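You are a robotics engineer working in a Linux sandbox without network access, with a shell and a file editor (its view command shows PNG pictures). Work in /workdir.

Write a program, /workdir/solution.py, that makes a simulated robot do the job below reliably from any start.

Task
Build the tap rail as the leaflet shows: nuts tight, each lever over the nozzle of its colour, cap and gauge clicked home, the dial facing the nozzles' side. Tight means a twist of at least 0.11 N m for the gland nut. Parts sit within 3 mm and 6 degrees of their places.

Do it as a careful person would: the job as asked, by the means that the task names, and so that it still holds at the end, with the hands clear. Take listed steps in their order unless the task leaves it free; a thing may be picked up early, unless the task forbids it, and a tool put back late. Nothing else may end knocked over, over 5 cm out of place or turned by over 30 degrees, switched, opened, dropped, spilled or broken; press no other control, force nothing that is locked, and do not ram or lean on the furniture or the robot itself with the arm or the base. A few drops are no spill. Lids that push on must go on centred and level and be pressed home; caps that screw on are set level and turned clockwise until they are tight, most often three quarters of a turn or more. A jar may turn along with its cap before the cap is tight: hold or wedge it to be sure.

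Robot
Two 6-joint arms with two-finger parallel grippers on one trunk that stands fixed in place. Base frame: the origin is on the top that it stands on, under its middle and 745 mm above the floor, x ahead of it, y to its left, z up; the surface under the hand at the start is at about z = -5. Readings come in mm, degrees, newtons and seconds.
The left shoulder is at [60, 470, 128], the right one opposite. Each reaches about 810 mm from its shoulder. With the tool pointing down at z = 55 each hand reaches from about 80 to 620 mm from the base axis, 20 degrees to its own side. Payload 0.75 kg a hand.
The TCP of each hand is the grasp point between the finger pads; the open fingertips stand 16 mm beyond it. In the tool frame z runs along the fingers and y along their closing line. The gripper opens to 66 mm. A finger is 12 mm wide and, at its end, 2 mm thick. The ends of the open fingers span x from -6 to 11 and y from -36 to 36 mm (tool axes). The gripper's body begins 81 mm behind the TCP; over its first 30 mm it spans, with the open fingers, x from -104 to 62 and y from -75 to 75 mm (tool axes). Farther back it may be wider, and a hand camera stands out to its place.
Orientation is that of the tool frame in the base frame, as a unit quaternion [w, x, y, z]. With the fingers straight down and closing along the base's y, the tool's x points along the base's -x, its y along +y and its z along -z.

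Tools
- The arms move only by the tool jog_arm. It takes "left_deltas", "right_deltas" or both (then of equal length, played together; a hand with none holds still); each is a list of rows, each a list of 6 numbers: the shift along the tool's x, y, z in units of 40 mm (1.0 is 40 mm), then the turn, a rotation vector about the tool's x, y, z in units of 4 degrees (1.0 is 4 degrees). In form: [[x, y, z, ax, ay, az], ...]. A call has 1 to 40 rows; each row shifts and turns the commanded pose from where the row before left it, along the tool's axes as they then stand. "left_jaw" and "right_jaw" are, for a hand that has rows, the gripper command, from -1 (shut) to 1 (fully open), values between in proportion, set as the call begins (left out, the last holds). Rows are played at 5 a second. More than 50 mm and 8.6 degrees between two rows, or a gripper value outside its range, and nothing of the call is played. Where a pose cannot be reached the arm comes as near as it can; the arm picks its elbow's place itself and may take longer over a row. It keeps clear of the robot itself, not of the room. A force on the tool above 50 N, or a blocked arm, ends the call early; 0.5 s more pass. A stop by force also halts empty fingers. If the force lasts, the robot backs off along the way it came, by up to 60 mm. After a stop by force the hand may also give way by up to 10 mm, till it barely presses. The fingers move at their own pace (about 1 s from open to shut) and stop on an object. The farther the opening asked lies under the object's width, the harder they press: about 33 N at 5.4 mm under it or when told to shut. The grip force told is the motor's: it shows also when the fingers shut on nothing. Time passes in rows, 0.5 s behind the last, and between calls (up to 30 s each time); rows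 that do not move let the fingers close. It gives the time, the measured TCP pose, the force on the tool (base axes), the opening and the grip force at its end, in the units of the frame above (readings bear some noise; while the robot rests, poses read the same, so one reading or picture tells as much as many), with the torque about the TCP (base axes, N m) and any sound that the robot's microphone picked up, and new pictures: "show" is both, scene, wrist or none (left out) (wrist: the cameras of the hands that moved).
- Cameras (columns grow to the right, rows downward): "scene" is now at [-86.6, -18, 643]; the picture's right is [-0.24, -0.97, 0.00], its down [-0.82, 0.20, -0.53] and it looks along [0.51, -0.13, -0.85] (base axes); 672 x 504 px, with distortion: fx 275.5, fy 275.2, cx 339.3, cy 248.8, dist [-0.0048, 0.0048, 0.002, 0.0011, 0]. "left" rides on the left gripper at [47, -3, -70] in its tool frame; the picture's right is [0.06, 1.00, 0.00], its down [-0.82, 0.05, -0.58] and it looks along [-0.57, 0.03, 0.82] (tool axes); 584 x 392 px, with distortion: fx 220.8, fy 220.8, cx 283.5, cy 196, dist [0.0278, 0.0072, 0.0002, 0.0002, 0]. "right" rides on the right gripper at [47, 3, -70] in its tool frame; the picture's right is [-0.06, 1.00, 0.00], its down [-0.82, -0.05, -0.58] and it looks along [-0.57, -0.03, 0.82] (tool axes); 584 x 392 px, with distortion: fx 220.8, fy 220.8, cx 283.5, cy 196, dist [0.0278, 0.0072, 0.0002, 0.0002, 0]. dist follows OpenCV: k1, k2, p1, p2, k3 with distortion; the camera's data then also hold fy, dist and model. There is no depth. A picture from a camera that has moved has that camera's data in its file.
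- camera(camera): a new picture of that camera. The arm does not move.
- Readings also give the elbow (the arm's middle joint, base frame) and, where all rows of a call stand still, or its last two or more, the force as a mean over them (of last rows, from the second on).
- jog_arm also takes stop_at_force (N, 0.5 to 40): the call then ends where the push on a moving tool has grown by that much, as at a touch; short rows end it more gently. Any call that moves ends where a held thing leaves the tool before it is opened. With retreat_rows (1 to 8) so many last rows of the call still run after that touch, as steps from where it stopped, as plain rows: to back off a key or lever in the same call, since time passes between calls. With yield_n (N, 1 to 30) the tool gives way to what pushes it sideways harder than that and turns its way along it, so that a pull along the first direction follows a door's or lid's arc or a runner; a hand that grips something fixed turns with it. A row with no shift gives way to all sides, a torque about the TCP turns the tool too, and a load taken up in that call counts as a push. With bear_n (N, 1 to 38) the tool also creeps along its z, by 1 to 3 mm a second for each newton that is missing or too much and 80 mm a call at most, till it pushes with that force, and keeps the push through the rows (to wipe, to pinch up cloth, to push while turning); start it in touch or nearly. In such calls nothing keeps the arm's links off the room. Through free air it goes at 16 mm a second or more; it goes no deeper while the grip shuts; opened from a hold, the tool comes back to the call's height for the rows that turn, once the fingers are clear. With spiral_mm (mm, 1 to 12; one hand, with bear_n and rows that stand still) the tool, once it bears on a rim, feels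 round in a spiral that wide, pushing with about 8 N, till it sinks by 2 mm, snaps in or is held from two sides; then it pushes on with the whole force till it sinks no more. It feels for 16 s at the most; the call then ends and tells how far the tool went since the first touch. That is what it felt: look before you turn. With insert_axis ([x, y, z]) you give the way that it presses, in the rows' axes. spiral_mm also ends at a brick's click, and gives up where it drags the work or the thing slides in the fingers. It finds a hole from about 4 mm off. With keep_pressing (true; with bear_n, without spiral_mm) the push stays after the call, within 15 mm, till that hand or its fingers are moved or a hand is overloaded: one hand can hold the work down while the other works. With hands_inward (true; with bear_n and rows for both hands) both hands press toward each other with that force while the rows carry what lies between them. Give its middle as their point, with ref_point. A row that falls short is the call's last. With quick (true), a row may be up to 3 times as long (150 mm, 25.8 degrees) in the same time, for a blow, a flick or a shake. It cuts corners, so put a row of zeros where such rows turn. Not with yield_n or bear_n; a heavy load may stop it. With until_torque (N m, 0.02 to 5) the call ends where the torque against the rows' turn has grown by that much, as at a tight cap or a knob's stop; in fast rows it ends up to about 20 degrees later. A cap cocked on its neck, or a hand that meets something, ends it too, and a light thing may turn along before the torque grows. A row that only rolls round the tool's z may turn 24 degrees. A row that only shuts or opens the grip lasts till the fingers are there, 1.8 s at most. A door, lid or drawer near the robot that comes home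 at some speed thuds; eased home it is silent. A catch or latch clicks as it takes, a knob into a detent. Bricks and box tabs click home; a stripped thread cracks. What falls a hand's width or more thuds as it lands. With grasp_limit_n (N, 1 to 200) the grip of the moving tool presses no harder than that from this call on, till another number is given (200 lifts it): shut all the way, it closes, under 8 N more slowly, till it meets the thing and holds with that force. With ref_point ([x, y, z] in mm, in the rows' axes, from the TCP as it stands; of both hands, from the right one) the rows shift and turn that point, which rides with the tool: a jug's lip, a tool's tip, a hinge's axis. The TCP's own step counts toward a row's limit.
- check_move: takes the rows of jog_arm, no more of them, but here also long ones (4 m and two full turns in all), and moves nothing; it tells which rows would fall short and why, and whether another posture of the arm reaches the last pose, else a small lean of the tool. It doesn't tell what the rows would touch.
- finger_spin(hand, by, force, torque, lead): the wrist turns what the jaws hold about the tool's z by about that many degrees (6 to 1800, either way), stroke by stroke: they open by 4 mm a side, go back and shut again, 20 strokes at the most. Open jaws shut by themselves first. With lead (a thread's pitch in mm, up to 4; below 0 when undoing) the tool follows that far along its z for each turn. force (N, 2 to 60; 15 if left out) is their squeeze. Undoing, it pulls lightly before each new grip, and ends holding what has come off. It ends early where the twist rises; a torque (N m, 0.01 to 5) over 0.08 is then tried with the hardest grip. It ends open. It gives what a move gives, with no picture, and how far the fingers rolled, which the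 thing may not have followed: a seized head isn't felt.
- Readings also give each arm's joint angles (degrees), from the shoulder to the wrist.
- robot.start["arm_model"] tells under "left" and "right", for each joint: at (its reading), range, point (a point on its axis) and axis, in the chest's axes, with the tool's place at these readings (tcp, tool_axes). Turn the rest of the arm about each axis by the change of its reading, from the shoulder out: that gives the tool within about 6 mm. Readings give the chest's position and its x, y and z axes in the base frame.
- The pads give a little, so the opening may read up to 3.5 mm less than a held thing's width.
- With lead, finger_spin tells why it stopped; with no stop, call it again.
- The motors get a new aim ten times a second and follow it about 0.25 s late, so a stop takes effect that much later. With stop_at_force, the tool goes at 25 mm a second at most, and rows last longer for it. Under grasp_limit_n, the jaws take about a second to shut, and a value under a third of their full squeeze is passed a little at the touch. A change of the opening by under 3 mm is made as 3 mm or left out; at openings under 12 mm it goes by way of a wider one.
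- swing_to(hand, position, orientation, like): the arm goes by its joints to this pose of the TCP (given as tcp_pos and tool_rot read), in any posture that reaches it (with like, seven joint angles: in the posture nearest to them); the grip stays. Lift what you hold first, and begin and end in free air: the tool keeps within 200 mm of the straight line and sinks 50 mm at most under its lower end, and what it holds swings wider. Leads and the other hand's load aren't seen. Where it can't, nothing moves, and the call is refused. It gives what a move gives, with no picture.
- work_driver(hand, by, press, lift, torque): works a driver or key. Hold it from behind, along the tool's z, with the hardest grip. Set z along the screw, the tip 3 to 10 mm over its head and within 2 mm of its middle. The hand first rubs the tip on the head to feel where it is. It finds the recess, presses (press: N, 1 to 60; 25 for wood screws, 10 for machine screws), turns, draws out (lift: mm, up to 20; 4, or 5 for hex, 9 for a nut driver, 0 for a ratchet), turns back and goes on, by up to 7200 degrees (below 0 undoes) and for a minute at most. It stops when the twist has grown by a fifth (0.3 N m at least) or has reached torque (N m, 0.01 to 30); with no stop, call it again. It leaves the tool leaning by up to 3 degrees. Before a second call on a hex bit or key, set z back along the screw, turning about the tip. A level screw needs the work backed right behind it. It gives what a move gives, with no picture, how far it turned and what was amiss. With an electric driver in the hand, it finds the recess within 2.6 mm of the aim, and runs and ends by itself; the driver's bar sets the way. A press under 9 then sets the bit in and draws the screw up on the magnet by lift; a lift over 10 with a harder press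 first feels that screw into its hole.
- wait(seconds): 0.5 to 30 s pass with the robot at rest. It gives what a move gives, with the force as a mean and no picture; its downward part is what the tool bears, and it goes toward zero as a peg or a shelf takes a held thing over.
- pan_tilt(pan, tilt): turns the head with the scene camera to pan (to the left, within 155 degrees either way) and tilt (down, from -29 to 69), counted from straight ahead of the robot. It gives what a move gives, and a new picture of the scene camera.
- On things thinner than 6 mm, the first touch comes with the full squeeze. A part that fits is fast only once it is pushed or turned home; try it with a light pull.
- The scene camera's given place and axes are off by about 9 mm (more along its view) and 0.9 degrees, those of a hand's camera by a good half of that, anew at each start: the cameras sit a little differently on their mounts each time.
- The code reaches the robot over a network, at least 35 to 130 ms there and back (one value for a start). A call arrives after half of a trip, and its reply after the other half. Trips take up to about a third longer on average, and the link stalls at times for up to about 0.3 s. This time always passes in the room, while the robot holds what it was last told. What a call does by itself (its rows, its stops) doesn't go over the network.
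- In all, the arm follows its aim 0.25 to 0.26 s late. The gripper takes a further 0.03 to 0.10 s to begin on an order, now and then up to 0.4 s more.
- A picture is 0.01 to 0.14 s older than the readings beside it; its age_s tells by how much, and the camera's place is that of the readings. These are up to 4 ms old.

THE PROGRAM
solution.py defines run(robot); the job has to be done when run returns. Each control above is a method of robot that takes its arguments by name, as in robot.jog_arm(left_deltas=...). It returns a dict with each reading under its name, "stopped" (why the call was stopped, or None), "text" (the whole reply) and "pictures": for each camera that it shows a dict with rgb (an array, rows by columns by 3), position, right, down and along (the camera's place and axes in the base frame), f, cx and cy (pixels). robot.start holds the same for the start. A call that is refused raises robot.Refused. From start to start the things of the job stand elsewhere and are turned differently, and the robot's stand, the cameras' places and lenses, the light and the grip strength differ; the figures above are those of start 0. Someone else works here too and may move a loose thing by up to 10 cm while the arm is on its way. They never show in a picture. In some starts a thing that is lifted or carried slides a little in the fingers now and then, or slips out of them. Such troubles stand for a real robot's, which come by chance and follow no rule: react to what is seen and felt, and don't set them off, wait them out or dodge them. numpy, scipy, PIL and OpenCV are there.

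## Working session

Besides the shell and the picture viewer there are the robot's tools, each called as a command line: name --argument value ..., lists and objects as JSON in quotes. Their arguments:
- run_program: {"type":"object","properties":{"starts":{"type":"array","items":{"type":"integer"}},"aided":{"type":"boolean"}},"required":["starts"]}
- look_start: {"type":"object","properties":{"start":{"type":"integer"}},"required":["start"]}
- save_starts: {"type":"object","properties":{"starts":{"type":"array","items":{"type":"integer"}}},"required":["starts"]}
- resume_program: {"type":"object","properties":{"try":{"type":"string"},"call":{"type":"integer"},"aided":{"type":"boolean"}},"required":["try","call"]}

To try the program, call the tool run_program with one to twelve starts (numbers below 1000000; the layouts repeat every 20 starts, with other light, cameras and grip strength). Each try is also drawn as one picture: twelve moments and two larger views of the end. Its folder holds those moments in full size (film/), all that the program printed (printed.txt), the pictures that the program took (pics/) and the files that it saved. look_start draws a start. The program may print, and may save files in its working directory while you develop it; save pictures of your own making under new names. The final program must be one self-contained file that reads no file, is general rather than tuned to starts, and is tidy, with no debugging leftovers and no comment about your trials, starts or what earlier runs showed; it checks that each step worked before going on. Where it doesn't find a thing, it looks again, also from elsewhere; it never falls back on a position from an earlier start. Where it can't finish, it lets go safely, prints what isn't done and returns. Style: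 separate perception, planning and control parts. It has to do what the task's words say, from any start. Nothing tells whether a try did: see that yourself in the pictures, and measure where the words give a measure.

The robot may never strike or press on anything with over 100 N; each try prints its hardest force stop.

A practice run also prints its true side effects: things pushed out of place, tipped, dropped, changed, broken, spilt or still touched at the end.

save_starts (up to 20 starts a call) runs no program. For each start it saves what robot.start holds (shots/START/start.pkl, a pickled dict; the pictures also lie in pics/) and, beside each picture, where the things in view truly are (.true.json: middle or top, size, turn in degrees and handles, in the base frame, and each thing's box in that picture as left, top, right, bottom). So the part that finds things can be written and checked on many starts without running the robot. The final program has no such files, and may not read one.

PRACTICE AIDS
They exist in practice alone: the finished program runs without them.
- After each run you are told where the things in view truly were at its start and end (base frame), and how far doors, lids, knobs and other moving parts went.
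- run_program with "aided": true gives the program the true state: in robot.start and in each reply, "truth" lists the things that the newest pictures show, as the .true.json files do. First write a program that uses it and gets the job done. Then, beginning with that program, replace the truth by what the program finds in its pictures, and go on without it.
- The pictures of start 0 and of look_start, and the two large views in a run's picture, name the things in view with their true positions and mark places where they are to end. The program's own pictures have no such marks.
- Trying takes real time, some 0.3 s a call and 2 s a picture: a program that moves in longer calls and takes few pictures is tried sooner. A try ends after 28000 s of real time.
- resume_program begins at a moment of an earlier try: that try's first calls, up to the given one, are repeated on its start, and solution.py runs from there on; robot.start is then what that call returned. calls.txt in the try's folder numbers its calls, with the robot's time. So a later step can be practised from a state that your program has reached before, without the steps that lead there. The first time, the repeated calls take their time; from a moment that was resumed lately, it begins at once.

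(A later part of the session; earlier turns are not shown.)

```bash
cd /workdir && cat src/55_parts.py src/30_linkage.py; cat dev/dbg.py dev/build.sh
```

```text
def best_views(views, point, count):
    """The nearest of the views that show the surroundings of a point."""
    around = point + 14 * np.array([X, -X, Y, -Y])
    showing = [view for view in views if view.shows(view.project(around)).all()]
    return sorted(showing, key=lambda view: distance(view.eye, point))[:count]


def likeness(tints, hue):
    """How like the hue each tint is, from 0 to 1."""
    depth = np.clip((np.abs(tints) - 0.1) / 0.15, 0, 1)
    return 1 - depth if hue is None else depth * np.exp(-(wrap(np.angle(tints, deg=True) - hue) / 32) ** 2)


def seen_tints(points, views, clutter):
    tints = [np.zeros(1)]
    for view in views:
        pixels = view.project(points)
        tints.append(view.tints(pixels[view.shows(pixels) & ~clutter.hides(points, view.eye, skin=1.5)]))
    return np.concatenate(tints)


def crowding(pixels, normals, others, other_normals, lengths):
    """How many of the other edges run through each edge point."""
    across, along = (way @ others.T - (way * pixels).sum(1)[:, None] for way in (normals, normals[:, ::-1] * [-1, 1]))
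    nearness = np.maximum(1 - (along / 4.5) ** 2 - (across / 2.5) ** 2, 0) * (normals @ other_normals.T) ** 2
    return nearness ** 2 @ lengths / 4.8


Finding = collections.namedtuple("Finding", "kind pose quality merit")


class Scene:
    """Some views of a spot, with the things there that are known already; a loose part must rest on them."""

    def __init__(self, views, known, spot, loose=True):
        self.views, self.solids, self.lines, self.loose = views, known.near(spot, 70), [], loose
        for view in views:
            _, pixels, normals, lengths, _ = visible_outline(self.solids, np.eye(4), view)
            parts = np.linspace(-0.4, 0.4, 5)[:, None, None] * normals[:, ::-1] * [-1, 1] * lengths[:, None]
            self.lines.append(((pixels + parts).reshape(-1, 2), np.tile(normals, (5, 1)), np.tile(lengths / 5, 5)))

    def judge(self, kind, place):
        """How well a part in this pose accounts for the edges and colours that nothing else accounts for."""
        explained = outline = 1e-6
        for view, lines in zip(self.views, self.lines):
            _, pixels, normals, lengths, polarity = visible_outline(kind.shape, place, view, self.solids)
            if len(pixels):
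                offset, trust = view.nearest_edges(pixels, normals, polarity, 1.5)
                lengths = np.minimum(lengths, 5.0)
                own = lengths / np.maximum(crowding(pixels, normals, pixels, normals, lengths), 1)
                own *= np.clip(1 - crowding(pixels, normals, *lines), 0, 1)
                explained += own @ (trust * np.clip(2 - 1.4 * np.abs(offset), 0, 1))
                outline += own.sum()
        colour = likeness(seen_tints(apply(place, kind.core), self.views, self.solids), kind.hue).mean()
        quality = explained / outline + 0.3 * (colour - 0.7)
        if self.loose:
            gap = self.solids.clearance(apply(place, kind.shape.points)).min()
            lean = angle_between(place[2, :3], kind.settled(place)[2, :3])
            quality -= 0.04 * max(abs(gap) - 2.5, 0) + 0.05 * min(lean / 6, 1)
        return Finding(kind, place, quality, (quality - 0.3) * outline)

    def fitted(self, kind, start, tipping):
        prior = spread([6, 6, 4, tipping, tipping, 15])
        return self.judge(kind, fit(kind.shape, self.views, start, prior, (5, 4, 3, 2.5, 2, 1.5), self.solids).pose)

    def refine(self, kind, starts):
        """The best fit from any of these poses, lying freely or flat."""
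        findings = []
        for start in starts:
            flat = kind.settled(start)
            findings.append(self.fitted(kind, start, 0.4 if angle_between(start[2, :3], flat[2, :3]) < 1 else 12))
        best = max(findings, key=lambda finding: finding.merit)
        findings += [self.fitted(kind, kind.settled(best.pose), 0.4), self.fitted(kind, best.pose, 12)]
        return max(findings, key=lambda finding: finding.merit)

    def unmix(self, found):
        """The finding, or a better one among the poses that look much the same."""
        for _ in range(3):
            starts = [found.pose @ pose(pivot, rotation(v)) @ pose(np.negative(pivot)) for pivot, v in found.kind.mix_ups]
            starts += [pose(3.5 * way) @ found.pose for way in (X, -X, Y, -Y)]
            other = self.refine(found.kind, starts)
            gain, found = other.merit - found.merit, max(found, other, key=lambda finding: finding.merit)
            if gain < 15 or found.merit < 0:
                break
        return found


def find_part(kind, views, spot, known, hunches=()):
    """The best fit of a part of this kind that lies, any way up, near a spot on the table."""
    reach = 16 + 0.55 * kind.radius
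    shifts, starts = np.vstack([grid(reach, reach, 3.5) + floor * Z for floor in (0, BOARD_TOP)]), list(hunches)
    for attitude in kind.rests + kind.leans:
        step = 360 if kind.round and abs(attitude[2, 2]) > 0.99 else 15 if kind.radius > 22 else 30
        places = [kind.standing(yaw @ attitude, spot) for yaw in yaws(step)]
        starts += likely_places(kind.shape, views, places, shifts, 4 if attitude is kind.rests[0] else 2)
    scene = Scene(views, known, spot)
    return scene.unmix(scene.refine(kind, starts))


def identify(kinds, views, spot, known):
    """The finding of whichever of these kinds lies at a spot on the table, or None."""
    views = best_views(views, spot + 18 * Z, 3)
    tints = seen_tints(spot + grid(24, 24, 3) + 18 * Z, views[:1], known.near(spot, 70))
    shares = {kind: likeness(tints, kind.hue).mean() for kind in kinds}
    likely = [kind for kind in kinds if views and (kind is GAUGE or shares[kind] > 0.02)
              and shares[kind] == max(shares[other] for other in kinds if other.shape is kind.shape)]
    findings = [find_part(kind, views, spot, known) for kind in likely]
    dbg("identify", spot, [(f.kind.name[:3], f.quality, round(f.merit)) for f in findings])
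    return max((f for f in findings if f.quality > 0.48 and f.merit > 88), key=lambda f: f.merit, default=None)


class Traces:
    """The edges and colours in some views that belong to no known thing, laid onto the table."""

    HEIGHT = 20

    def __init__(self, views, bench):
        self.spots = apply(bench.frame, grid(340, 660, 6)) + self.HEIGHT * Z
        self.tree, self.views, self.marks = cKDTree(self.spots), views, []
        self.seen, self.tried = np.zeros(len(self.spots)), np.zeros(len(self.spots), bool)
        known = bench.obstacles()
        for view in views:
            edges, lattice = view.edges(1), np.argwhere(~view.covered[::2, ::2])[:, ::-1] * 2
            sharp, coloured = edges.contrast > 4.5, lattice[np.abs(view.tints(lattice)) > 0.35]
            pixels = np.vstack([np.argwhere(sharp)[:, ::-1], coloured, view.centre])
            ends, on_boards = (view.on_plane(pixels, bench.table + z + 4) for z in (0, BOARD_TOP))
            for board in bench.boards.values():
                inside = np.all(np.abs(apply(inverse(board.pose), on_boards)[:, :2]) < (88, 98), axis=1)
                ends[inside] = on_boards[inside]
            bare = ~known.hides(ends, view.eye, skin=-3.5)
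            self.marks.append((ends[bare], np.r_[edges.direction[sharp], np.zeros(len(coloured) + 1)][bare]))
            self.seen += view.shows(view.project(self.spots)) * view.sharpness(self.spots)

    def strongest(self):
        """The untried spot with the most marks around it, and their amount; a straight line hardly counts."""
        sums = np.zeros((3, len(self.spots)))
        for view, (ends, directions) in zip(self.views, self.marks):
            marks = ends + (view.eye - ends) * ((self.spots[0, 2] - ends[:, 2:]) / (view.eye[2] - ends[:, 2:]))
            pairs = self.tree.sparse_distance_matrix(cKDTree(marks), 32, output_type="ndarray")
            size = view.sharpness(marks) * np.linalg.norm(marks - view.eye, axis=1) / view.focal[0] / 3
            weight, direction = size[pairs["j"]] * (1 - (pairs["v"] / 32) ** 2), directions[pairs["j"]]
            sums += [np.bincount(pairs["i"], weight * v, len(self.spots)) for v in (1, direction.real, direction.imag)]
        amount = (sums[0] - 0.9 * np.hypot(*sums[1:])) * ~self.tried / (self.seen + 0.5)
        best = amount.argmax()
        self.tried |= np.linalg.norm(self.spots - self.spots[best], axis=1) < 22
        return self.spots[best] - self.HEIGHT * Z, amount[best]

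    def explain(self, part):
        solid = Shape().add(part.shape, part.pose)
        for k, (view, (ends, directions)) in enumerate(zip(self.views, self.marks)):
            bare = ~solid.hides(ends, view.eye, skin=-4.5)
            self.marks[k] = ends[bare], directions[bare]


def refind(part, view, known):
    """The finding of a loose part that should still be about where it was."""
    tipping = 0.5 if angle_between(part.pose[2, :3], part.kind.settled(part.pose)[2, :3]) < 2 else 5
    scene, lever = Scene([view], known, part.middle), carry(part.middle - part.pose[:3, 3])
    prior = lever.T @ spread([5, 5, 1, tipping, tipping, 20]) @ lever
    starts = [pose(3 * way) @ part.pose for way in (0 * X, X, -X, Y, -Y)]
    starts += [pose(part.middle, rotation(Z * angle)) @ pose(-part.middle) @ part.pose for angle in (-10, 10)]
    if part.kind is PLUG:
        starts += [part.pose @ turn(Z, angle) for angle in (-60, -30, 30, 60, 90)]
    fits = [fit(part.shape, [view], start, prior, NEAR, scene.solids) for start in starts]
    return max((scene.judge(part.kind, found.pose) for found in fits), key=lambda finding: finding.merit)


def find_seated(part, views, known):
    """The finding of a part that should be in its seat, but may be turned or stand proud."""
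    seat, best = part.seat, None
    scene, yaw = Scene(views, known, part.middle, loose=False), seat.error(part)[5]
    spins = range(0, 180, 20) if part.kind is PLUG else [0] if part.kind.round else [0, -8, 8, -20, 20]
    prior = spread([0.7, 0.7, *((2, 3) if part.kind in LEVERS else (1, 1.5)), 1.5, 12], seat.pose())
    for height in np.arange(0, seat.rim - seat.home + 2, 5.5):
        starts = [shift(0, 0, height) @ seat.pose(yaw + spin) @ seat.droop for spin in spins]
        fits = [fit(part.shape, views, start, prior, NEAR, scene.solids) for start in starts]
        found = max((scene.judge(part.kind, each.pose) for each in fits), key=lambda finding: finding.merit)
        if best is None or found.merit > 1.2 * max(best.merit, 0) + 12:
            best = found
    return best


def squared_up(grasp, hold):
    """The grasp after the closing pads have centred the part and turned it square to them."""
    closing = grasp[1, :3]
    wanted = unit(closing * [1, 1, 0]) if hold.closing is None else hold.closing * np.sign(closing @ hold.closing)
    grasp = grasp @ pose(hold.point, alignment(wanted, closing)) @ pose(np.negative(hold.point))
    return shift(0, -apply(grasp, hold.point)[1], 0) @ grasp


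def find_in_hand(part, view):
    """The finding of a held part in a view whose camera is placed in the tool's frame."""
    point = apply(part.grasp, part.hold.point)
    scene, lever = Scene([view], Shape(), point, loose=False), carry(point - part.grasp[:3, 3])
    doubt = np.diag([2.0, 0.4, 2.0, 0.6, 4.0, 0.6]) ** 2
    if part.hold.closing is None:
        doubt[3:, 3:] += 8.0 ** 2 * np.outer(part.grasp[:3, 2], part.grasp[:3, 2])
    prior, best = lever.T @ np.linalg.inv(doubt) @ lever, None
    for steps, enough in ([(0, 0, 0)], 0.7), (itertools.product((-4, 0, 4), (-4, 0, 4), (-12, 0, 12)), 0):
        for x, z, pitch in steps:
            start = pose(point + (x, 0, z), rotation(Y * pitch)) @ pose(-point) @ part.grasp
            found = scene.judge(part.kind, fit(part.shape, [view], start, prior, WIDE[1:]).pose)
            if best is None or found.merit > 1.15 * best.merit + 10:
                best = found
        if best.quality > enough:
            break
    return best


def nozzle_colours(views, rail):
    """The kinds of lever that go with the coloured collars of the nozzles, from the spigot's end on."""
    known = Shape().add(RAIL, rail.pose)
    collar = [(8.1 * math.cos(angle), -18, 19.5 + 8.1 * math.sin(angle)) for angle in np.linspace(0.3, 2.84, 9)]
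    tints = [seen_tints(apply(rail.pose @ shift(x, 0, 0), collar), views, known) for x in BOSSES]
    dbg("colours", [[likeness(t, kind.hue).mean() for kind in LEVERS] for t in tints])
    return max(itertools.permutations(LEVERS),
               key=lambda kinds: sum(likeness(seen, kind.hue).mean() for seen, kind in zip(tints, kinds)))


# ----------------------------------------------------------------------------
# The robot: its joints, and the outline and bulk of its hands.
# ----------------------------------------------------------------------------

DOWN = np.diag([-1.0, 1.0, -1.0])
FULL_OPENING = 66.0
FINGERTIP = 17.5
PAD_X = 3.0


class Linkage:
    """One arm's waist, shoulder, elbow, forearm roll, wrist pitch and wrist roll."""

    LINKS = [(0, 0, 0), (0, 0, 0), (60, 0, 300), (0, 0, 0), (0, 0, 300), (0, 0, 0)]
    AXES = [Z, Y, Y, Z, Y, Z]
    HAND = 199.7
    LOW = np.array([-150, -70, 32, -120, 14, -168])
    HIGH = np.array([150, 64, 168, 120, 120, 168])

    def __init__(self, side):
        self.sign = 1 if side == "right" else -1
        self.shoulder = np.array([60.0, -470.0 * self.sign, 128.0])

    def frames(self, joints):
        frame, result = pose(self.shoulder), []
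        for link, axis, angle in zip(self.LINKS, self.AXES, joints):
            frame = frame @ pose(link, rotation(axis * angle))
            result.append(frame)
        return result

    def tool(self, joints):
        return self.frames(joints)[-1] @ shift(0, 0, self.HAND)

    def joints(self, tools, stretch=598.5):
        """The joint angles, elbow up, that bring the tool to each pose, or as near as the wrist may stretch."""
        wrist = tools[..., :3, 3] - self.HAND * tools[..., :3, 2] - self.shoulder
        x, y, z = np.moveaxis(wrist, -1, 0)
        upper, lower, crank = math.hypot(60, 300), 300.0, math.atan2(60, 300)
        span = np.minimum(np.linalg.norm(wrist, axis=-1), min(stretch, upper + lower))
        inner = np.arccos(np.clip((upper ** 2 + span ** 2 - lower ** 2) / (2 * upper * span), -1, 1))
        outer = np.arccos(np.clip((span ** 2 - upper ** 2 - lower ** 2) / (2 * upper * lower), -1, 1))
        waist, shoulder, elbow = np.arctan2(y, x), np.arctan2(np.hypot(x, y), z) - inner - crank, outer + crank
        rows = np.moveaxis(tools[..., :3, :3], (-2, -1), (0, 1))
        outward, across = (np.cos(a) * rows[0] + np.sin(a) * rows[1] for a in (waist, waist + np.pi / 2))
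        under, along = (np.cos(a) * outward - np.sin(a) * rows[2]
                        for a in (shoulder + elbow, shoulder + elbow - np.pi / 2))
        hand = np.arctan2(across[2], under[2]), np.arccos(along[2].clip(-1, 1)), np.arctan2(along[1], -along[0])
        return np.degrees(np.stack([waist, shoulder, elbow, *hand], -1))

    def margin(self, joints):
        """How many degrees the joints are inside the range that is used."""
        return np.minimum(joints - self.LOW, self.HIGH - joints).min(-1)

    def jacobian(self, joints):
        """The tool's shift (mm) and turn (degrees) for each degree of each joint."""
        frames = self.frames(joints)
        axes = np.array([frame[:3, :3] @ axis for frame, axis in zip(frames, self.AXES)])
        levers = apply(frames[-1], (0, 0, self.HAND)) - np.array(frames)[:, :3, 3]
        return np.c_[np.radians(np.cross(axes, levers)), axes].T

    def sag(self, joints):
        """The moment of the arm's weight on each joint, as a share of that at full stretch."""
        pitch = np.radians([joints[1], joints[1] + joints[2]])
        frames = self.frames(joints)
        hand = frames[-1][:3, 2]
        forward = hand @ rotation(Z * joints[0])[:, 0]
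        elbow = 0.85 * np.sin(pitch[1]) + 0.15 * forward
        return np.array([0, 0.6 * np.sin(pitch[0] + 0.18) + 0.4 * elbow, elbow, 0,
                         np.cross(hand, -Z) @ frames[4][:3, 1], 0])


def finger_corners(opening, side):
    """Corners of a finger as its camera sees them: outer edge, the tip's two ends, inner edge."""
    corners = np.array([(14.5, 12.6, -12), (8.4, -0.1, 17.5), (-1.9, -0.1, 17.6), (-19.5, 4.2, -38)])
    return (corners + Y * 0.51 * opening) * [1, side, 1]


def finger_outline(opening):
    shape = Shape()
    for side in (1, -1):
        outer, front, back, inner = finger_corners(opening, side)
        shape.line(outer, front, 16, side)
        shape.line(front, back, 5, side)
        shape.line(back, inner, 26, side)
    return shape


def hand_balls(opening):
    """Rows of x, y, z and radius in the tool frame that stand for the fingers and the gripper."""
    balls = []
    for z in (17.5, 13, 8, 2, -5, -13, -22, -32, -44, -56, -70):
        back, front, thick = (np.interp(-z, [-17.5, 12, 48], v) for v in
                              ([-3, -12, -27], [9, 16, 28], [2.5, 12.6, 24]))
        for x in np.linspace(back, front, 3 if z > 0 else 5):
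            for y in itertools.product((-1, 1), (0.51 * opening, 0.51 * opening + thick)):
                balls.append((x, y[0] * y[1], z, 0 if z > 0 else 1.5))
    balls += [(x, y, -93, 14) for x in (-12, 12) for y in range(-66, 67, 22)]
    balls += [(50, 0, -80, 19), (35, 0, -112, 16), (-55, 0, -115, 16), (0, 0, -135, 42), (0, 0, -195, 46)]
    balls += [(x, y, z, 21) for x, z in ((-80, -132), (-106, -124)) for y in (-18, 18)]
    return np.array(balls, float)


import pickle, time, os, traceback
np.set_printoptions(suppress=True,linewidth=200,precision=1)
class LogBot:
    def __init__(s,robot):
        s._r=robot; s.start=robot.start; s.Refused=robot.Refused; s.n=0; s.last=robot.start; s.truth=robot.start.get('truth',[]); s.pics={}; s.notes=[]; s.t0=time.time()
    def __getattr__(s,name):
        if name.startswith('__'): raise AttributeError(name)
        f=getattr(s._r,name)
        def g(**k):
            s.n+=1; r=f(**k); s.last=r
            if r.get('pictures'): s.truth=r.get('truth',[]); watch(s.truth)
            if r.get('t',0)>LIMIT and s.t0<time.time(): dbg('TIMEOUT'); s.t0+=1e5; raise SystemExit
            x=[l for l in r['text'].split('\n') if l.strip() and not l.startswith(('t:','left_','right_','chest','head','truth','left joints','right joints'))]
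            if x and name!='camera': dbg('  !',name,' | '.join(x)[:300])
            return r
        return g
def dump(o,path):
    named={id(v):k for k,v in globals().items() if (isinstance(v,type) and v.__module__ in(Shape.__module__,Fit.__module__)) or type(v).__name__ in('Shape','Kind')}
    named.update({id(v):f'LEVERS[{i}]' for i,v in enumerate(LEVERS)}); named[id(BOT)]='BOT'
    class P(pickle.Pickler):
        def persistent_id(s,x): return named.get(id(x))
    with open(path,'wb') as f: P(f,4).dump(o)
def load(path):
    class U(pickle.Unpickler):
        def persistent_load(s,k): return eval(k)
    return U(open(path,'rb')).load()
def fmt(x):
    if isinstance(x,(float,np.floating)): return f'{x:.2f}'
    if isinstance(x,np.ndarray) and x.ndim==1: return '['+' '.join(f'{v:.1f}' for v in x)+']'
    if isinstance(x,(list,tuple)): return '('+' '.join(map(fmt,x))+')'
    return str(x)
BOT=None
def dbg(*a):
    if BOT:
        with open('log.txt','a') as f: f.write(str(BOT.n)+' '+' '.join(map(fmt,a))+'\n')
import builtins
def print(*a,**k):
    dbg(*a)
    if not BOT or str(a[0]).startswith(('Not done','The tap')): builtins.print(*a,**k)
def keep(view):
    k=id(view.rgb)
    if k not in BOT.pics: BOT.pics[k]=(view.rgb,dict(rgb=cv2.imencode('.webp',view.rgb,[cv2.IMWRITE_WEBP_QUALITY,101])[1],f=view.focal[0],fy=view.focal[1],cx=view.centre[0],cy=view.centre[1],dist=view.distortion,covered=np.packbits(view.covered),cl=view.closing_line,hg=view.half_gap))
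    return k,view.pose
def truth_near(p,name):
    ts=[t for t in BOT.truth if name.split()[0] in t['name']]
    if not ts: return ''
    t=min(ts,key=lambda t:distance(t['centre'],p)); return f"T{fmt(np.array(t['centre'])-p)} yaw{t['yaw']:.0f} tilt{t['tilt']}"
def dbg_part(label,part,view,found):
    old=part.grasp if label=='in hand' else part.pose
    BOT.notes.append((BOT.n,label,part.shape,keep(view),found.pose,old,copy.copy(part)))
    w=found.pose if label!='in hand' else [a for a in JOB.crew.arms.values() if a.load is part][0].tool@found.pose
    dbg(label,part.kind.name,'q',found.quality,round(found.merit),difference(found.pose,old) if label!='found' else found.pose[:3,3],f'yaw{heading(w[:3,0]):.0f} tilt{angle_between(w[:3,2],Z):.0f}',truth_near(apply(w,part.kind.middle),part.kind.name))
def dbg_fit(label,shape,view,found,old):
    BOT.notes.append((BOT.n,label,shape,keep(view),found.pose,old,None)); d=difference(found.pose,old)
    if found.support<.7 or np.abs(d).max()>2: dbg(label,'s',found.support,round(found.length),d)
def dbg_arm(label,arm):
    dbg(label,'err',difference(arm.tool,arm.linkage.tool(arm.goal)),'F',arm.force,'T',arm.twist,'w',arm.opening,'roll',round(arm.joints[5]))
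def dbg_step(arm,target,wanted):
    dbg('   low',f'{wanted:.0f}',difference(arm.tool@arm.load.grasp,target)[:3],f'Fz {arm.force[2]:.0f}')
def dbg_move(part,m):
    t=lambda T:round(angle_between((T@m.tool)[:3,2],-Z))
    dbg('MOVE',part.kind.name,part.middle,m.side,'hold',m.hold.point,'tilts',t(part.pose),t(m.target),'open',m.opening,'to',m.target[:3,3],'seat' if m.seat else 'table','cost',m.cost,f'cpu {time.process_time():.0f}')
def dbg_setback():
    dbg('SETBACK',' < '.join(f'{f.name}' for f in traceback.extract_tb(__import__('sys').exc_info()[2])[::-1]))
def flush():
    if BOT.notes: dump((BOT.notes,{k:v[1] for k,v in BOT.pics.items()}),f'notes{BOT.n:04d}.pkl'); BOT.notes=[]; BOT.pics={}
def dbg_checkpoint(job,label,checking):
    if checking: return
    for a in job.crew.arms.values():
        if a.last_view is not None: a.last_view=copy.copy(a.last_view); a.last_view.edge_maps={}; a.last_view.image=a.last_view.rgb=None
    flush(); dump((BOT.n,job),f'ck{BOT.n}.pkl'); dbg('=====',label,f'real {time.time()-BOT.t0:.0f} cpu {time.process_time():.0f} sim {BOT.last.get("t")}')
    if STOP and STOP in label: raise SystemExit
def verdict():
    r=BOT.pan_tilt(pan=0,tilt=60); T=r.get('truth') or []
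    rail=[t for t in T if t['name']=='tap rail']
    if not rail: return
    R=pose(rail[0]['centre'][:2]+[rail[0]['foot_top_z'][0]],rotation(Z*rail[0]['yaw']))
    for t in T:
        if 'rail' not in t['name']: print('END',t['name'],fmt(apply(inverse(R),t['centre'])),'yaw',wrap(t['yaw']-rail[0]['yaw']),'tilt',t['tilt'])
RESUME=None; STOP=None; LIMIT=2800; SEEN={}; JLOG=[]
def watch(T):
    held=[a.load.kind.name.split()[0] for a in JOB.crew.arms.values() if a.load is not None]
    for t in T:
        k=t['name'].split()[0]
        if k in('taper','gland') or 'leaflet' in t['name']: continue
        key=t['name']+(str(t['centre'][1]>0) if 'board' in t['name'] else ''); s=SEEN.get(key)
        if k in held: SEEN.pop(key,None); continue
        if s is None: SEEN[key]=dict(t); continue
        if distance(s['centre'],t['centre'])>1.8 or abs(wrap(s['yaw']-t['yaw']))>1.5 or abs(s['tilt']-t['tilt'])>2:
            dbg('CHANGED',t['name'],np.array(s['centre']),s['yaw'],s['tilt'],'->',np.array(t['centre']),t['yaw'],t['tilt']); s.update(t)
_play=Arm._play
def _play2(s,rows,*a,**k):
    r=_play(s,rows,*a,**k); JLOG.append(np.r_[BOT.n,s.linkage.sign,len(rows),s.aim,s.read,s.way,s.joints-s.goal,s.trim,s.force,s.push[2]]); return r
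Arm._play=_play2
real_run=run
class Job(Job):
    def __init__(s,robot):
        global JOB; JOB=s; super().__init__(robot)
def run(robot):
    global BOT,JOB
    BOT=LogBot(robot)
    try:
        if RESUME:
            BOT.n,JOB=load(RESUME); JOB.crew.link.reading=robot.start; JOB.build(); JOB.finish()
        else: real_run(BOT)
    except SystemExit: pass
    finally:
        flush(); np.save('jlog.npy',np.array(JLOG)); verdict(); dbg('total',f'real {time.time()-BOT.t0:.0f} cpu {time.process_time():.0f}')
SPY=None
def _play3(s,rows,*a,**k):
    r=_play2(s,rows,*a,**k)
    if SPY and any(f.name in SPY[0] for f in traceback.extract_stack()):
        T=BOT._r.camera(camera=s.side).get('truth',[])
        dbg('SPY',traceback.extract_stack()[-2].name,len(rows),'tips',apply(s.tool,FINGERTIP*Z),'ax',np.degrees(s.tool[:2,2]),'roll',round(s.joints[5]),'F',s.force,[(np.array(t['centre']),round(t['yaw']),t['tilt']) for t in T if t['name']==SPY[1]])
    return r
Arm._play=_play3
#!/bin/sh
# build.sh [extra dev files]
cd /workdir; cat src/*.py > solution.py
for f in "$@"; do cat dev/$f >> solution.py; done
python -c "import ast;ast.parse(open('/workdir/solution.py').read())" && wc -l solution.py
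```

```bash
cd /workdir/dev && cat jl.py; cat r1.py; cat g1.py; cat res.sh; cat L; cat ed.py; cat ../src/60_paths.py ../src/50_bench.py
```

```text
from c2 import *
np.set_printoptions(suppress=True,linewidth=220,precision=1)
J=np.load(rundir(sys.argv[1])+'/jlog.npy')
for x in J[(J[:,0]>=int(sys.argv[2]))&(J[:,0]<=int(sys.argv[3]))]:
    L=Linkage('right' if x[1]>0 else 'left'); print(int(x[0]),int(x[2]),'tip',apply(L.tool(x[9:15]),17*Z),'q',x[9:15],'aim-read',x[3:9]-x[9:15],'F',x[33:36])
from c2 import *
def ck(r,n):
    f=max((int(os.path.basename(x)[2:-4]),x) for x in glob.glob(rundir(r)+'/ck*.pkl') if int(os.path.basename(x)[2:-4])<=n)[1]
    return load(f)[1]
def at(r,n,arm):
    J=np.load(rundir(r)+'/jlog.npy'); x=J[(J[:,0]<=n)&(J[:,1]==arm.linkage.sign)][-1]; return arm.calibration.true(x[9:15])
if __name__=='__main__':
  job=ck('27_4',382); arm=job.crew.arms['right']; q=at('27_4',382,arm); e=arm.linkage.joints(job.crew.parking(1)); sp=job.crew.space(arm,66)
  print(q,e,arm.linkage.tool(q)[:3,3],sp.gap(q),sp.gap(e),polar(arm.linkage,q),polar(arm.linkage,e))
  a,b=polar(arm.linkage,q),polar(arm.linkage,e)
  for h in range(0,200,15):
    j=from_polar(arm.linkage,a+[0,0,h,0,0,0]); g=sp.gaps(j); print(h,j,g.min().round(),g.argmin()-len(sp.balls),apply(inverse(job.crew.bench.frame),arm.linkage.tool(j)[:3,3]))
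  print(sp.route(q,e) is None)
from r1 import *
job=ck('30_19',636); b=job.crew.bench
g=[p for p in b.parts if p.kind is GAUGE][0]; print(g.pose,b.boards['right'].pose[:3,3],apply(b.boards['right'].pose,(0,60.5,0)))
pl=job.crew.planner(g); step=job.steps[-1]; T,E=job.targets(step)
for stages,holder in pl.stages(g.pose[:3,3]):
    t=time.time(); m=pl.move(g.pose,stages,GAUGE.holds,holder,0.); print(len(stages),m and (m.side,m.cost,m.target[:3,3]),time.time()-t)
grips=grips_from_above(GAUGE.shape,GAUGE.holds,g.pose[2,:3])
for gr in grips:
    tool=g.pose@gr.tools[0]; sp=Space(pl.linkages['right'],pl.obstacles['right'],56.5)
    print(round(angle_between(tool[:3,2],-Z)),pl.strain('right',tool[None],LIFT),pl.linkages['right'].joints(tool).round(),[round(sp.gap(pl.linkages['right'].joints(g.pose@t))) for t in gr.tools])
#!/bin/sh
# res.sh rundir call [stop]
cd /workdir; echo "RESUME='/workdir/runs/$1/ck$2.pkl'; STOP='$3'" > dev/_res.py; sh dev/build.sh dbg.py _res.py
#!/bin/sh
# L run [egrep -v pattern]: short log
for d in /workdir/runs/$(printf %03d $1)_start${2:-*}; do echo "## $(basename $d)"; tail -3 $d/printed.txt | grep -v "^The tap" | cut -c1-200; python3 /workdir/dev/short.py $d/log.txt; done
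import glob
def rep(old,new,count=1):
    hits=[f for f in sorted(glob.glob('/workdir/src/*.py'))+['/workdir/dev/dbg.py'] if old in open(f).read()]
    assert len(hits)==1,(hits,old)
    s=open(hits[0]).read(); assert count==0 or s.count(old)==count,(s.count(old),old)
    open(hits[0],'w').write(s.replace(old,new))
def redef(head,new):
    """replace a whole def/class that starts with head (with its indentation)"""
    hits=[f for f in sorted(glob.glob('/workdir/src/*.py')) if '\n'+head in open(f).read()]
    assert len(hits)==1,(hits,head)
    L=open(hits[0]).read().split('\n'); ii=[i for i,l in enumerate(L) if l.startswith(head)]; assert len(ii)==1,(ii,head)
    i=ii[0]; ind=len(head)-len(head.lstrip()); j=i+1; last=i
    while j<len(L) and (not L[j].strip() or len(L[j])-len(L[j].lstrip())>ind):
        if L[j].strip(): last=j
        j+=1
    if new.strip(): L[i:last+1]=new.strip('\n').split('\n')
    else: L[i:j]=[] if j<len(L) else ['']
    open(hits[0],'w').write('\n'.join(L).rstrip('\n')+'\n')


# ----------------------------------------------------------------------------
# Planning: free ways for an arm, places to look from, and grasps.
# ----------------------------------------------------------------------------

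def straight_path(linkage, joints, tool):
    start = linkage.tool(joints)
    step = difference(tool, start)
    count = math.ceil(max(np.linalg.norm(step[:3]) / 8, np.linalg.norm(step[3:]) / 4, 1))
    return [linkage.joints(nudge(start, step * (k + 1) / count)) for k in range(count)]


def polar(linkage, joints):
    """A posture as waist angle, the wrist's reach and height, and the hand's three angles."""
    wrist = linkage.frames(joints)[4][:3, 3] - linkage.shoulder
    return np.array([joints[0], math.hypot(*wrist[:2]), wrist[2], joints[3], joints[[1, 2, 4]].sum(), joints[5]])


def from_polar(linkage, values):
    waist, reach, height, forearm, pitch, roll = values
    reach = min(reach, math.sqrt(594 ** 2 - height ** 2))
    wrist = linkage.shoulder + rotation(Z * waist) @ (reach, 0, height)
    _, shoulder, elbow = linkage.joints(pose(wrist - Z * linkage.HAND, DOWN))[:3]
    return np.array([waist, shoulder, elbow, forearm, np.clip(pitch - shoulder - elbow, 14, 120), roll])


class Space:
    """The room that is left for one arm, with its fingers at some opening and what they hold."""

    # How far a way may rise, and draw in toward the arm's shoulder.
    DETOURS = [(0, 0), (25, 0), (55, 0), (90, 0), (90, 110), (140, 60), (140, 200), (200, 200)]

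    def __init__(self, linkage, obstacles, opening, load=np.zeros((0, 3))):
        self.linkage, self.obstacles = linkage, obstacles
        self.balls = np.vstack([hand_balls(opening), np.c_[load, np.zeros(len(load))]])

    def gaps(self, joints):
        frames = self.linkage.frames(joints)
        hand = apply(frames[-1] @ shift(0, 0, self.linkage.HAND), self.balls[:, :3])
        forearm = apply(frames[3], np.outer([130, 190, 250], Z))
        elbow = apply(frames[1], (0, 0, 300))
        return self.obstacles.clearance(np.vstack([hand, forearm, elbow])) - np.r_[self.balls[:, 3], 35, 35, 40, 25]

    def gap(self, joints):
        return float(self.gaps(joints).min())

    def route(self, start, end, margin=18.0):
        """The lowest way from one posture to another that keeps clear, or one that nearly does, or None."""
        a, b = polar(self.linkage, start), polar(self.linkage, end)
        first, last = min(self.gap(start), margin) - 1, min(self.gap(end), margin) - 1
        best, best_lack = None, margin / 2
        for turned, (rise, inward) in itertools.product((0.5, 0, 1), self.DETOURS):
            up, over = (np.r_[p[0], max(p[1] - inward, min(p[1], 260)), min(max(a[2], b[2]) + rise, 430), p[3:]]
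                        if rise else p for p in (a, b))
            path, corners = [], [a, up, np.r_[(up + over)[:3] / 2, (a + turned * (b - a))[3:]], over, b]
            for p, q in zip(corners, corners[1:]):
                count = math.ceil(np.abs((q - p) / [2.5, 18, 12, 7, 5, 12]).max())
                path += [from_polar(self.linkage, p + (q - p) * (k + 1) / count) for k in range(count)]
            path[-1:] = [end]
            index = np.arange(len(path))
            wanted = np.minimum(np.minimum(first + 4 * (index + 1), last + 4 * index[::-1]), margin)
            lack = max(want - self.gap(joints) for want, joints in zip(wanted, path))
            if lack <= 0:
                return path
            if lack < best_lack:
                best, best_lack = path, lack
        return best


def viewpoint(mount, target, yaw, away, lean=(0, 0), dip=14.0):
    """The tool pose whose camera, away mm from target, sees it dip degrees off the tool's axis."""
    matrix = rotation(np.r_[lean, 0]) @ rotation(Z * yaw) @ DOWN
    sight = matrix @ (-math.sin(math.radians(dip)), 0, math.cos(math.radians(dip)))
    return pose(target - away * sight - matrix @ mount[:3, 3], matrix)


def find_large(shape, view, middle, half_size, headings):
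    """The best fit of a large thing anywhere in a rectangle of the table."""
    places = [pose(middle, rotation(Z * yaw)) for yaw in headings]
    starts = likely_places(shape, [view], places, grid(*half_size, 8), 6, slack=5.5, apart=12)
    if headings[-1] - headings[0] > 170:
        starts += [start @ turn(Z, 180) for start in starts]
    fits = [fit(shape, [view], start, spread([20, 20, 4, 1, 1, 6]), (4, 3, 2.5, 2, 1.5)) for start in starts]
    return max(fits, key=lambda found: found.support)


def find_near(shape, view, guess, reach, headings=(-3, 0, 3), clutter=None):
    """The best fit of a large thing that stands within about reach mm of guess."""
    places = [guess @ turn(Z, yaw) for yaw in headings]
    starts = [likely_places(shape, [view], [place], grid(reach, reach, 3), 1, slack=4)[0] for place in places]
    fits = [fit(shape, [view], start, spread([8, 8, 8, 2, 2, 2]), WIDE[2:], clutter) for start in starts]
    return max(fits, key=lambda found: found.support * min(found.length, 600))


def find_fingers(view, opening):
    """Where the fingers stand in a view whose camera is placed in the tool's frame."""
    shape, prior = finger_outline(opening), spread([7, 7, 7, 0.6, 0.6, 0.6])
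    fits = [fit(shape, [view], shift(x, 0, 0), prior, (24, 18, 14) + WIDE) for x in (0, -8, 8)]
    return max(fits, key=lambda found: found.support)


class Bench:
    """What is known of the things on the table."""

    def __init__(self, rail, boards, leaflet):
        self.rail, self.boards, self.leaflet = rail, boards, leaflet
        self.parts, self.lost, self.failed_grips = [], [], []

    @property
    def table(self):
        return self.rail.pose[2, 3]

    @property
    def frame(self):
        """The middle of the work place, between the boards, with y toward the left one."""
        left, right = (self.boards[side].pose[:3, 3] for side in ("left", "right"))
        return level(pose((left + right) / 2, rotation(Z * (heading(left - right) - 90))), self.table)

    def obstacles(self, without=None):
        result = robot_shape().add(room_shape(), self.frame)
        for thing in [self.rail, self.leaflet, *self.boards.values(), *self.parts]:
            if thing is not without:
                result.add(thing.shape, thing.pose)
        return result

    def seated_on(self, landmark):
        return [part for part in self.parts if part.seat is not None and part.seat.base is landmark]

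    def captive(self, part):
        """Whether a seated part is held in by another that is fast on top of it."""
        return any(other.fast and other.seat.x == part.seat.x and other.seat.home > part.seat.home
                   for other in self.seated_on(part.seat.base))

    def move(self, landmark, place):
        """Takes a landmark, with the parts that are seated on it, to be at another place."""
        step = level(place, self.table) @ inverse(landmark.pose)
        for thing in [landmark, *self.seated_on(landmark)]:
            thing.pose = step @ thing.pose

    def spare(self, kind):
        """The parts of a kind that are yet to be put on the rail."""
        return [part for part in self.parts if part.kind is kind and part not in self.seated_on(self.rail)]

    def assembly(self, landmark):
        """A landmark's shape with the parts that are seated on it."""
        shape = Shape().add(landmark.shape)
        for part in self.seated_on(landmark):
            shape.add(part.shape, inverse(landmark.pose) @ part.pose, edges=part.kind is NUT and part.fast)
        return shape

    def forget(self, part):
        """Takes a part to be no longer where it was last seen."""
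        self.parts.remove(part)
        self.lost.append(part)

    @contextlib.contextmanager
    def trying(self, tool):
        """Notes a pose of the hand as one to shun if the work there meets a setback."""
        try:
            yield
        except Setback:
            self.failed_grips.append(tool)
            raise

    def missing(self):
        return KIT - collections.Counter(part.kind for part in self.parts)

    def hiding_places(self):
        """Spots where a part hardly stands out against what is behind it: in the holders and on the rail."""
        spots = [apply(self.boards[side].pose, (x, y, 0)) for side in HOLDERS for x, y, *_ in HOLDERS[side]]
        return spots + list(apply(self.rail.pose, [(x, y, 0) for x in range(-125, 126, 50) for y in (-22, 22)]))


def first_look(view):
    """The rail, the boards and the leaflet as the head's camera shows them, or None if it doesn't."""
    half_turn, landmarks = range(0, 180, 5), []
    for shape, middle, half_size, headings in [(RAIL, (290, 0, 0), (180, 240), half_turn),
                                               (board_shape(HOLDERS["left"]), (300, 290, 0), (200, 200), half_turn),
                                               (board_shape(HOLDERS["right"]), (300, -290, 0), (200, 200), half_turn),
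                                               (leaflet_shape(), (480, 0, 0), (160, 240), range(-130, -49, 3))]:
        found = find_large(shape, view, middle, half_size, headings)
        if found.support < 0.3:
            return None
        landmarks.append(Landmark(shape, level(found.pose)))
    rail, left, right, leaflet = landmarks
    return Bench(rail, {"left": left, "right": right}, leaflet)
```

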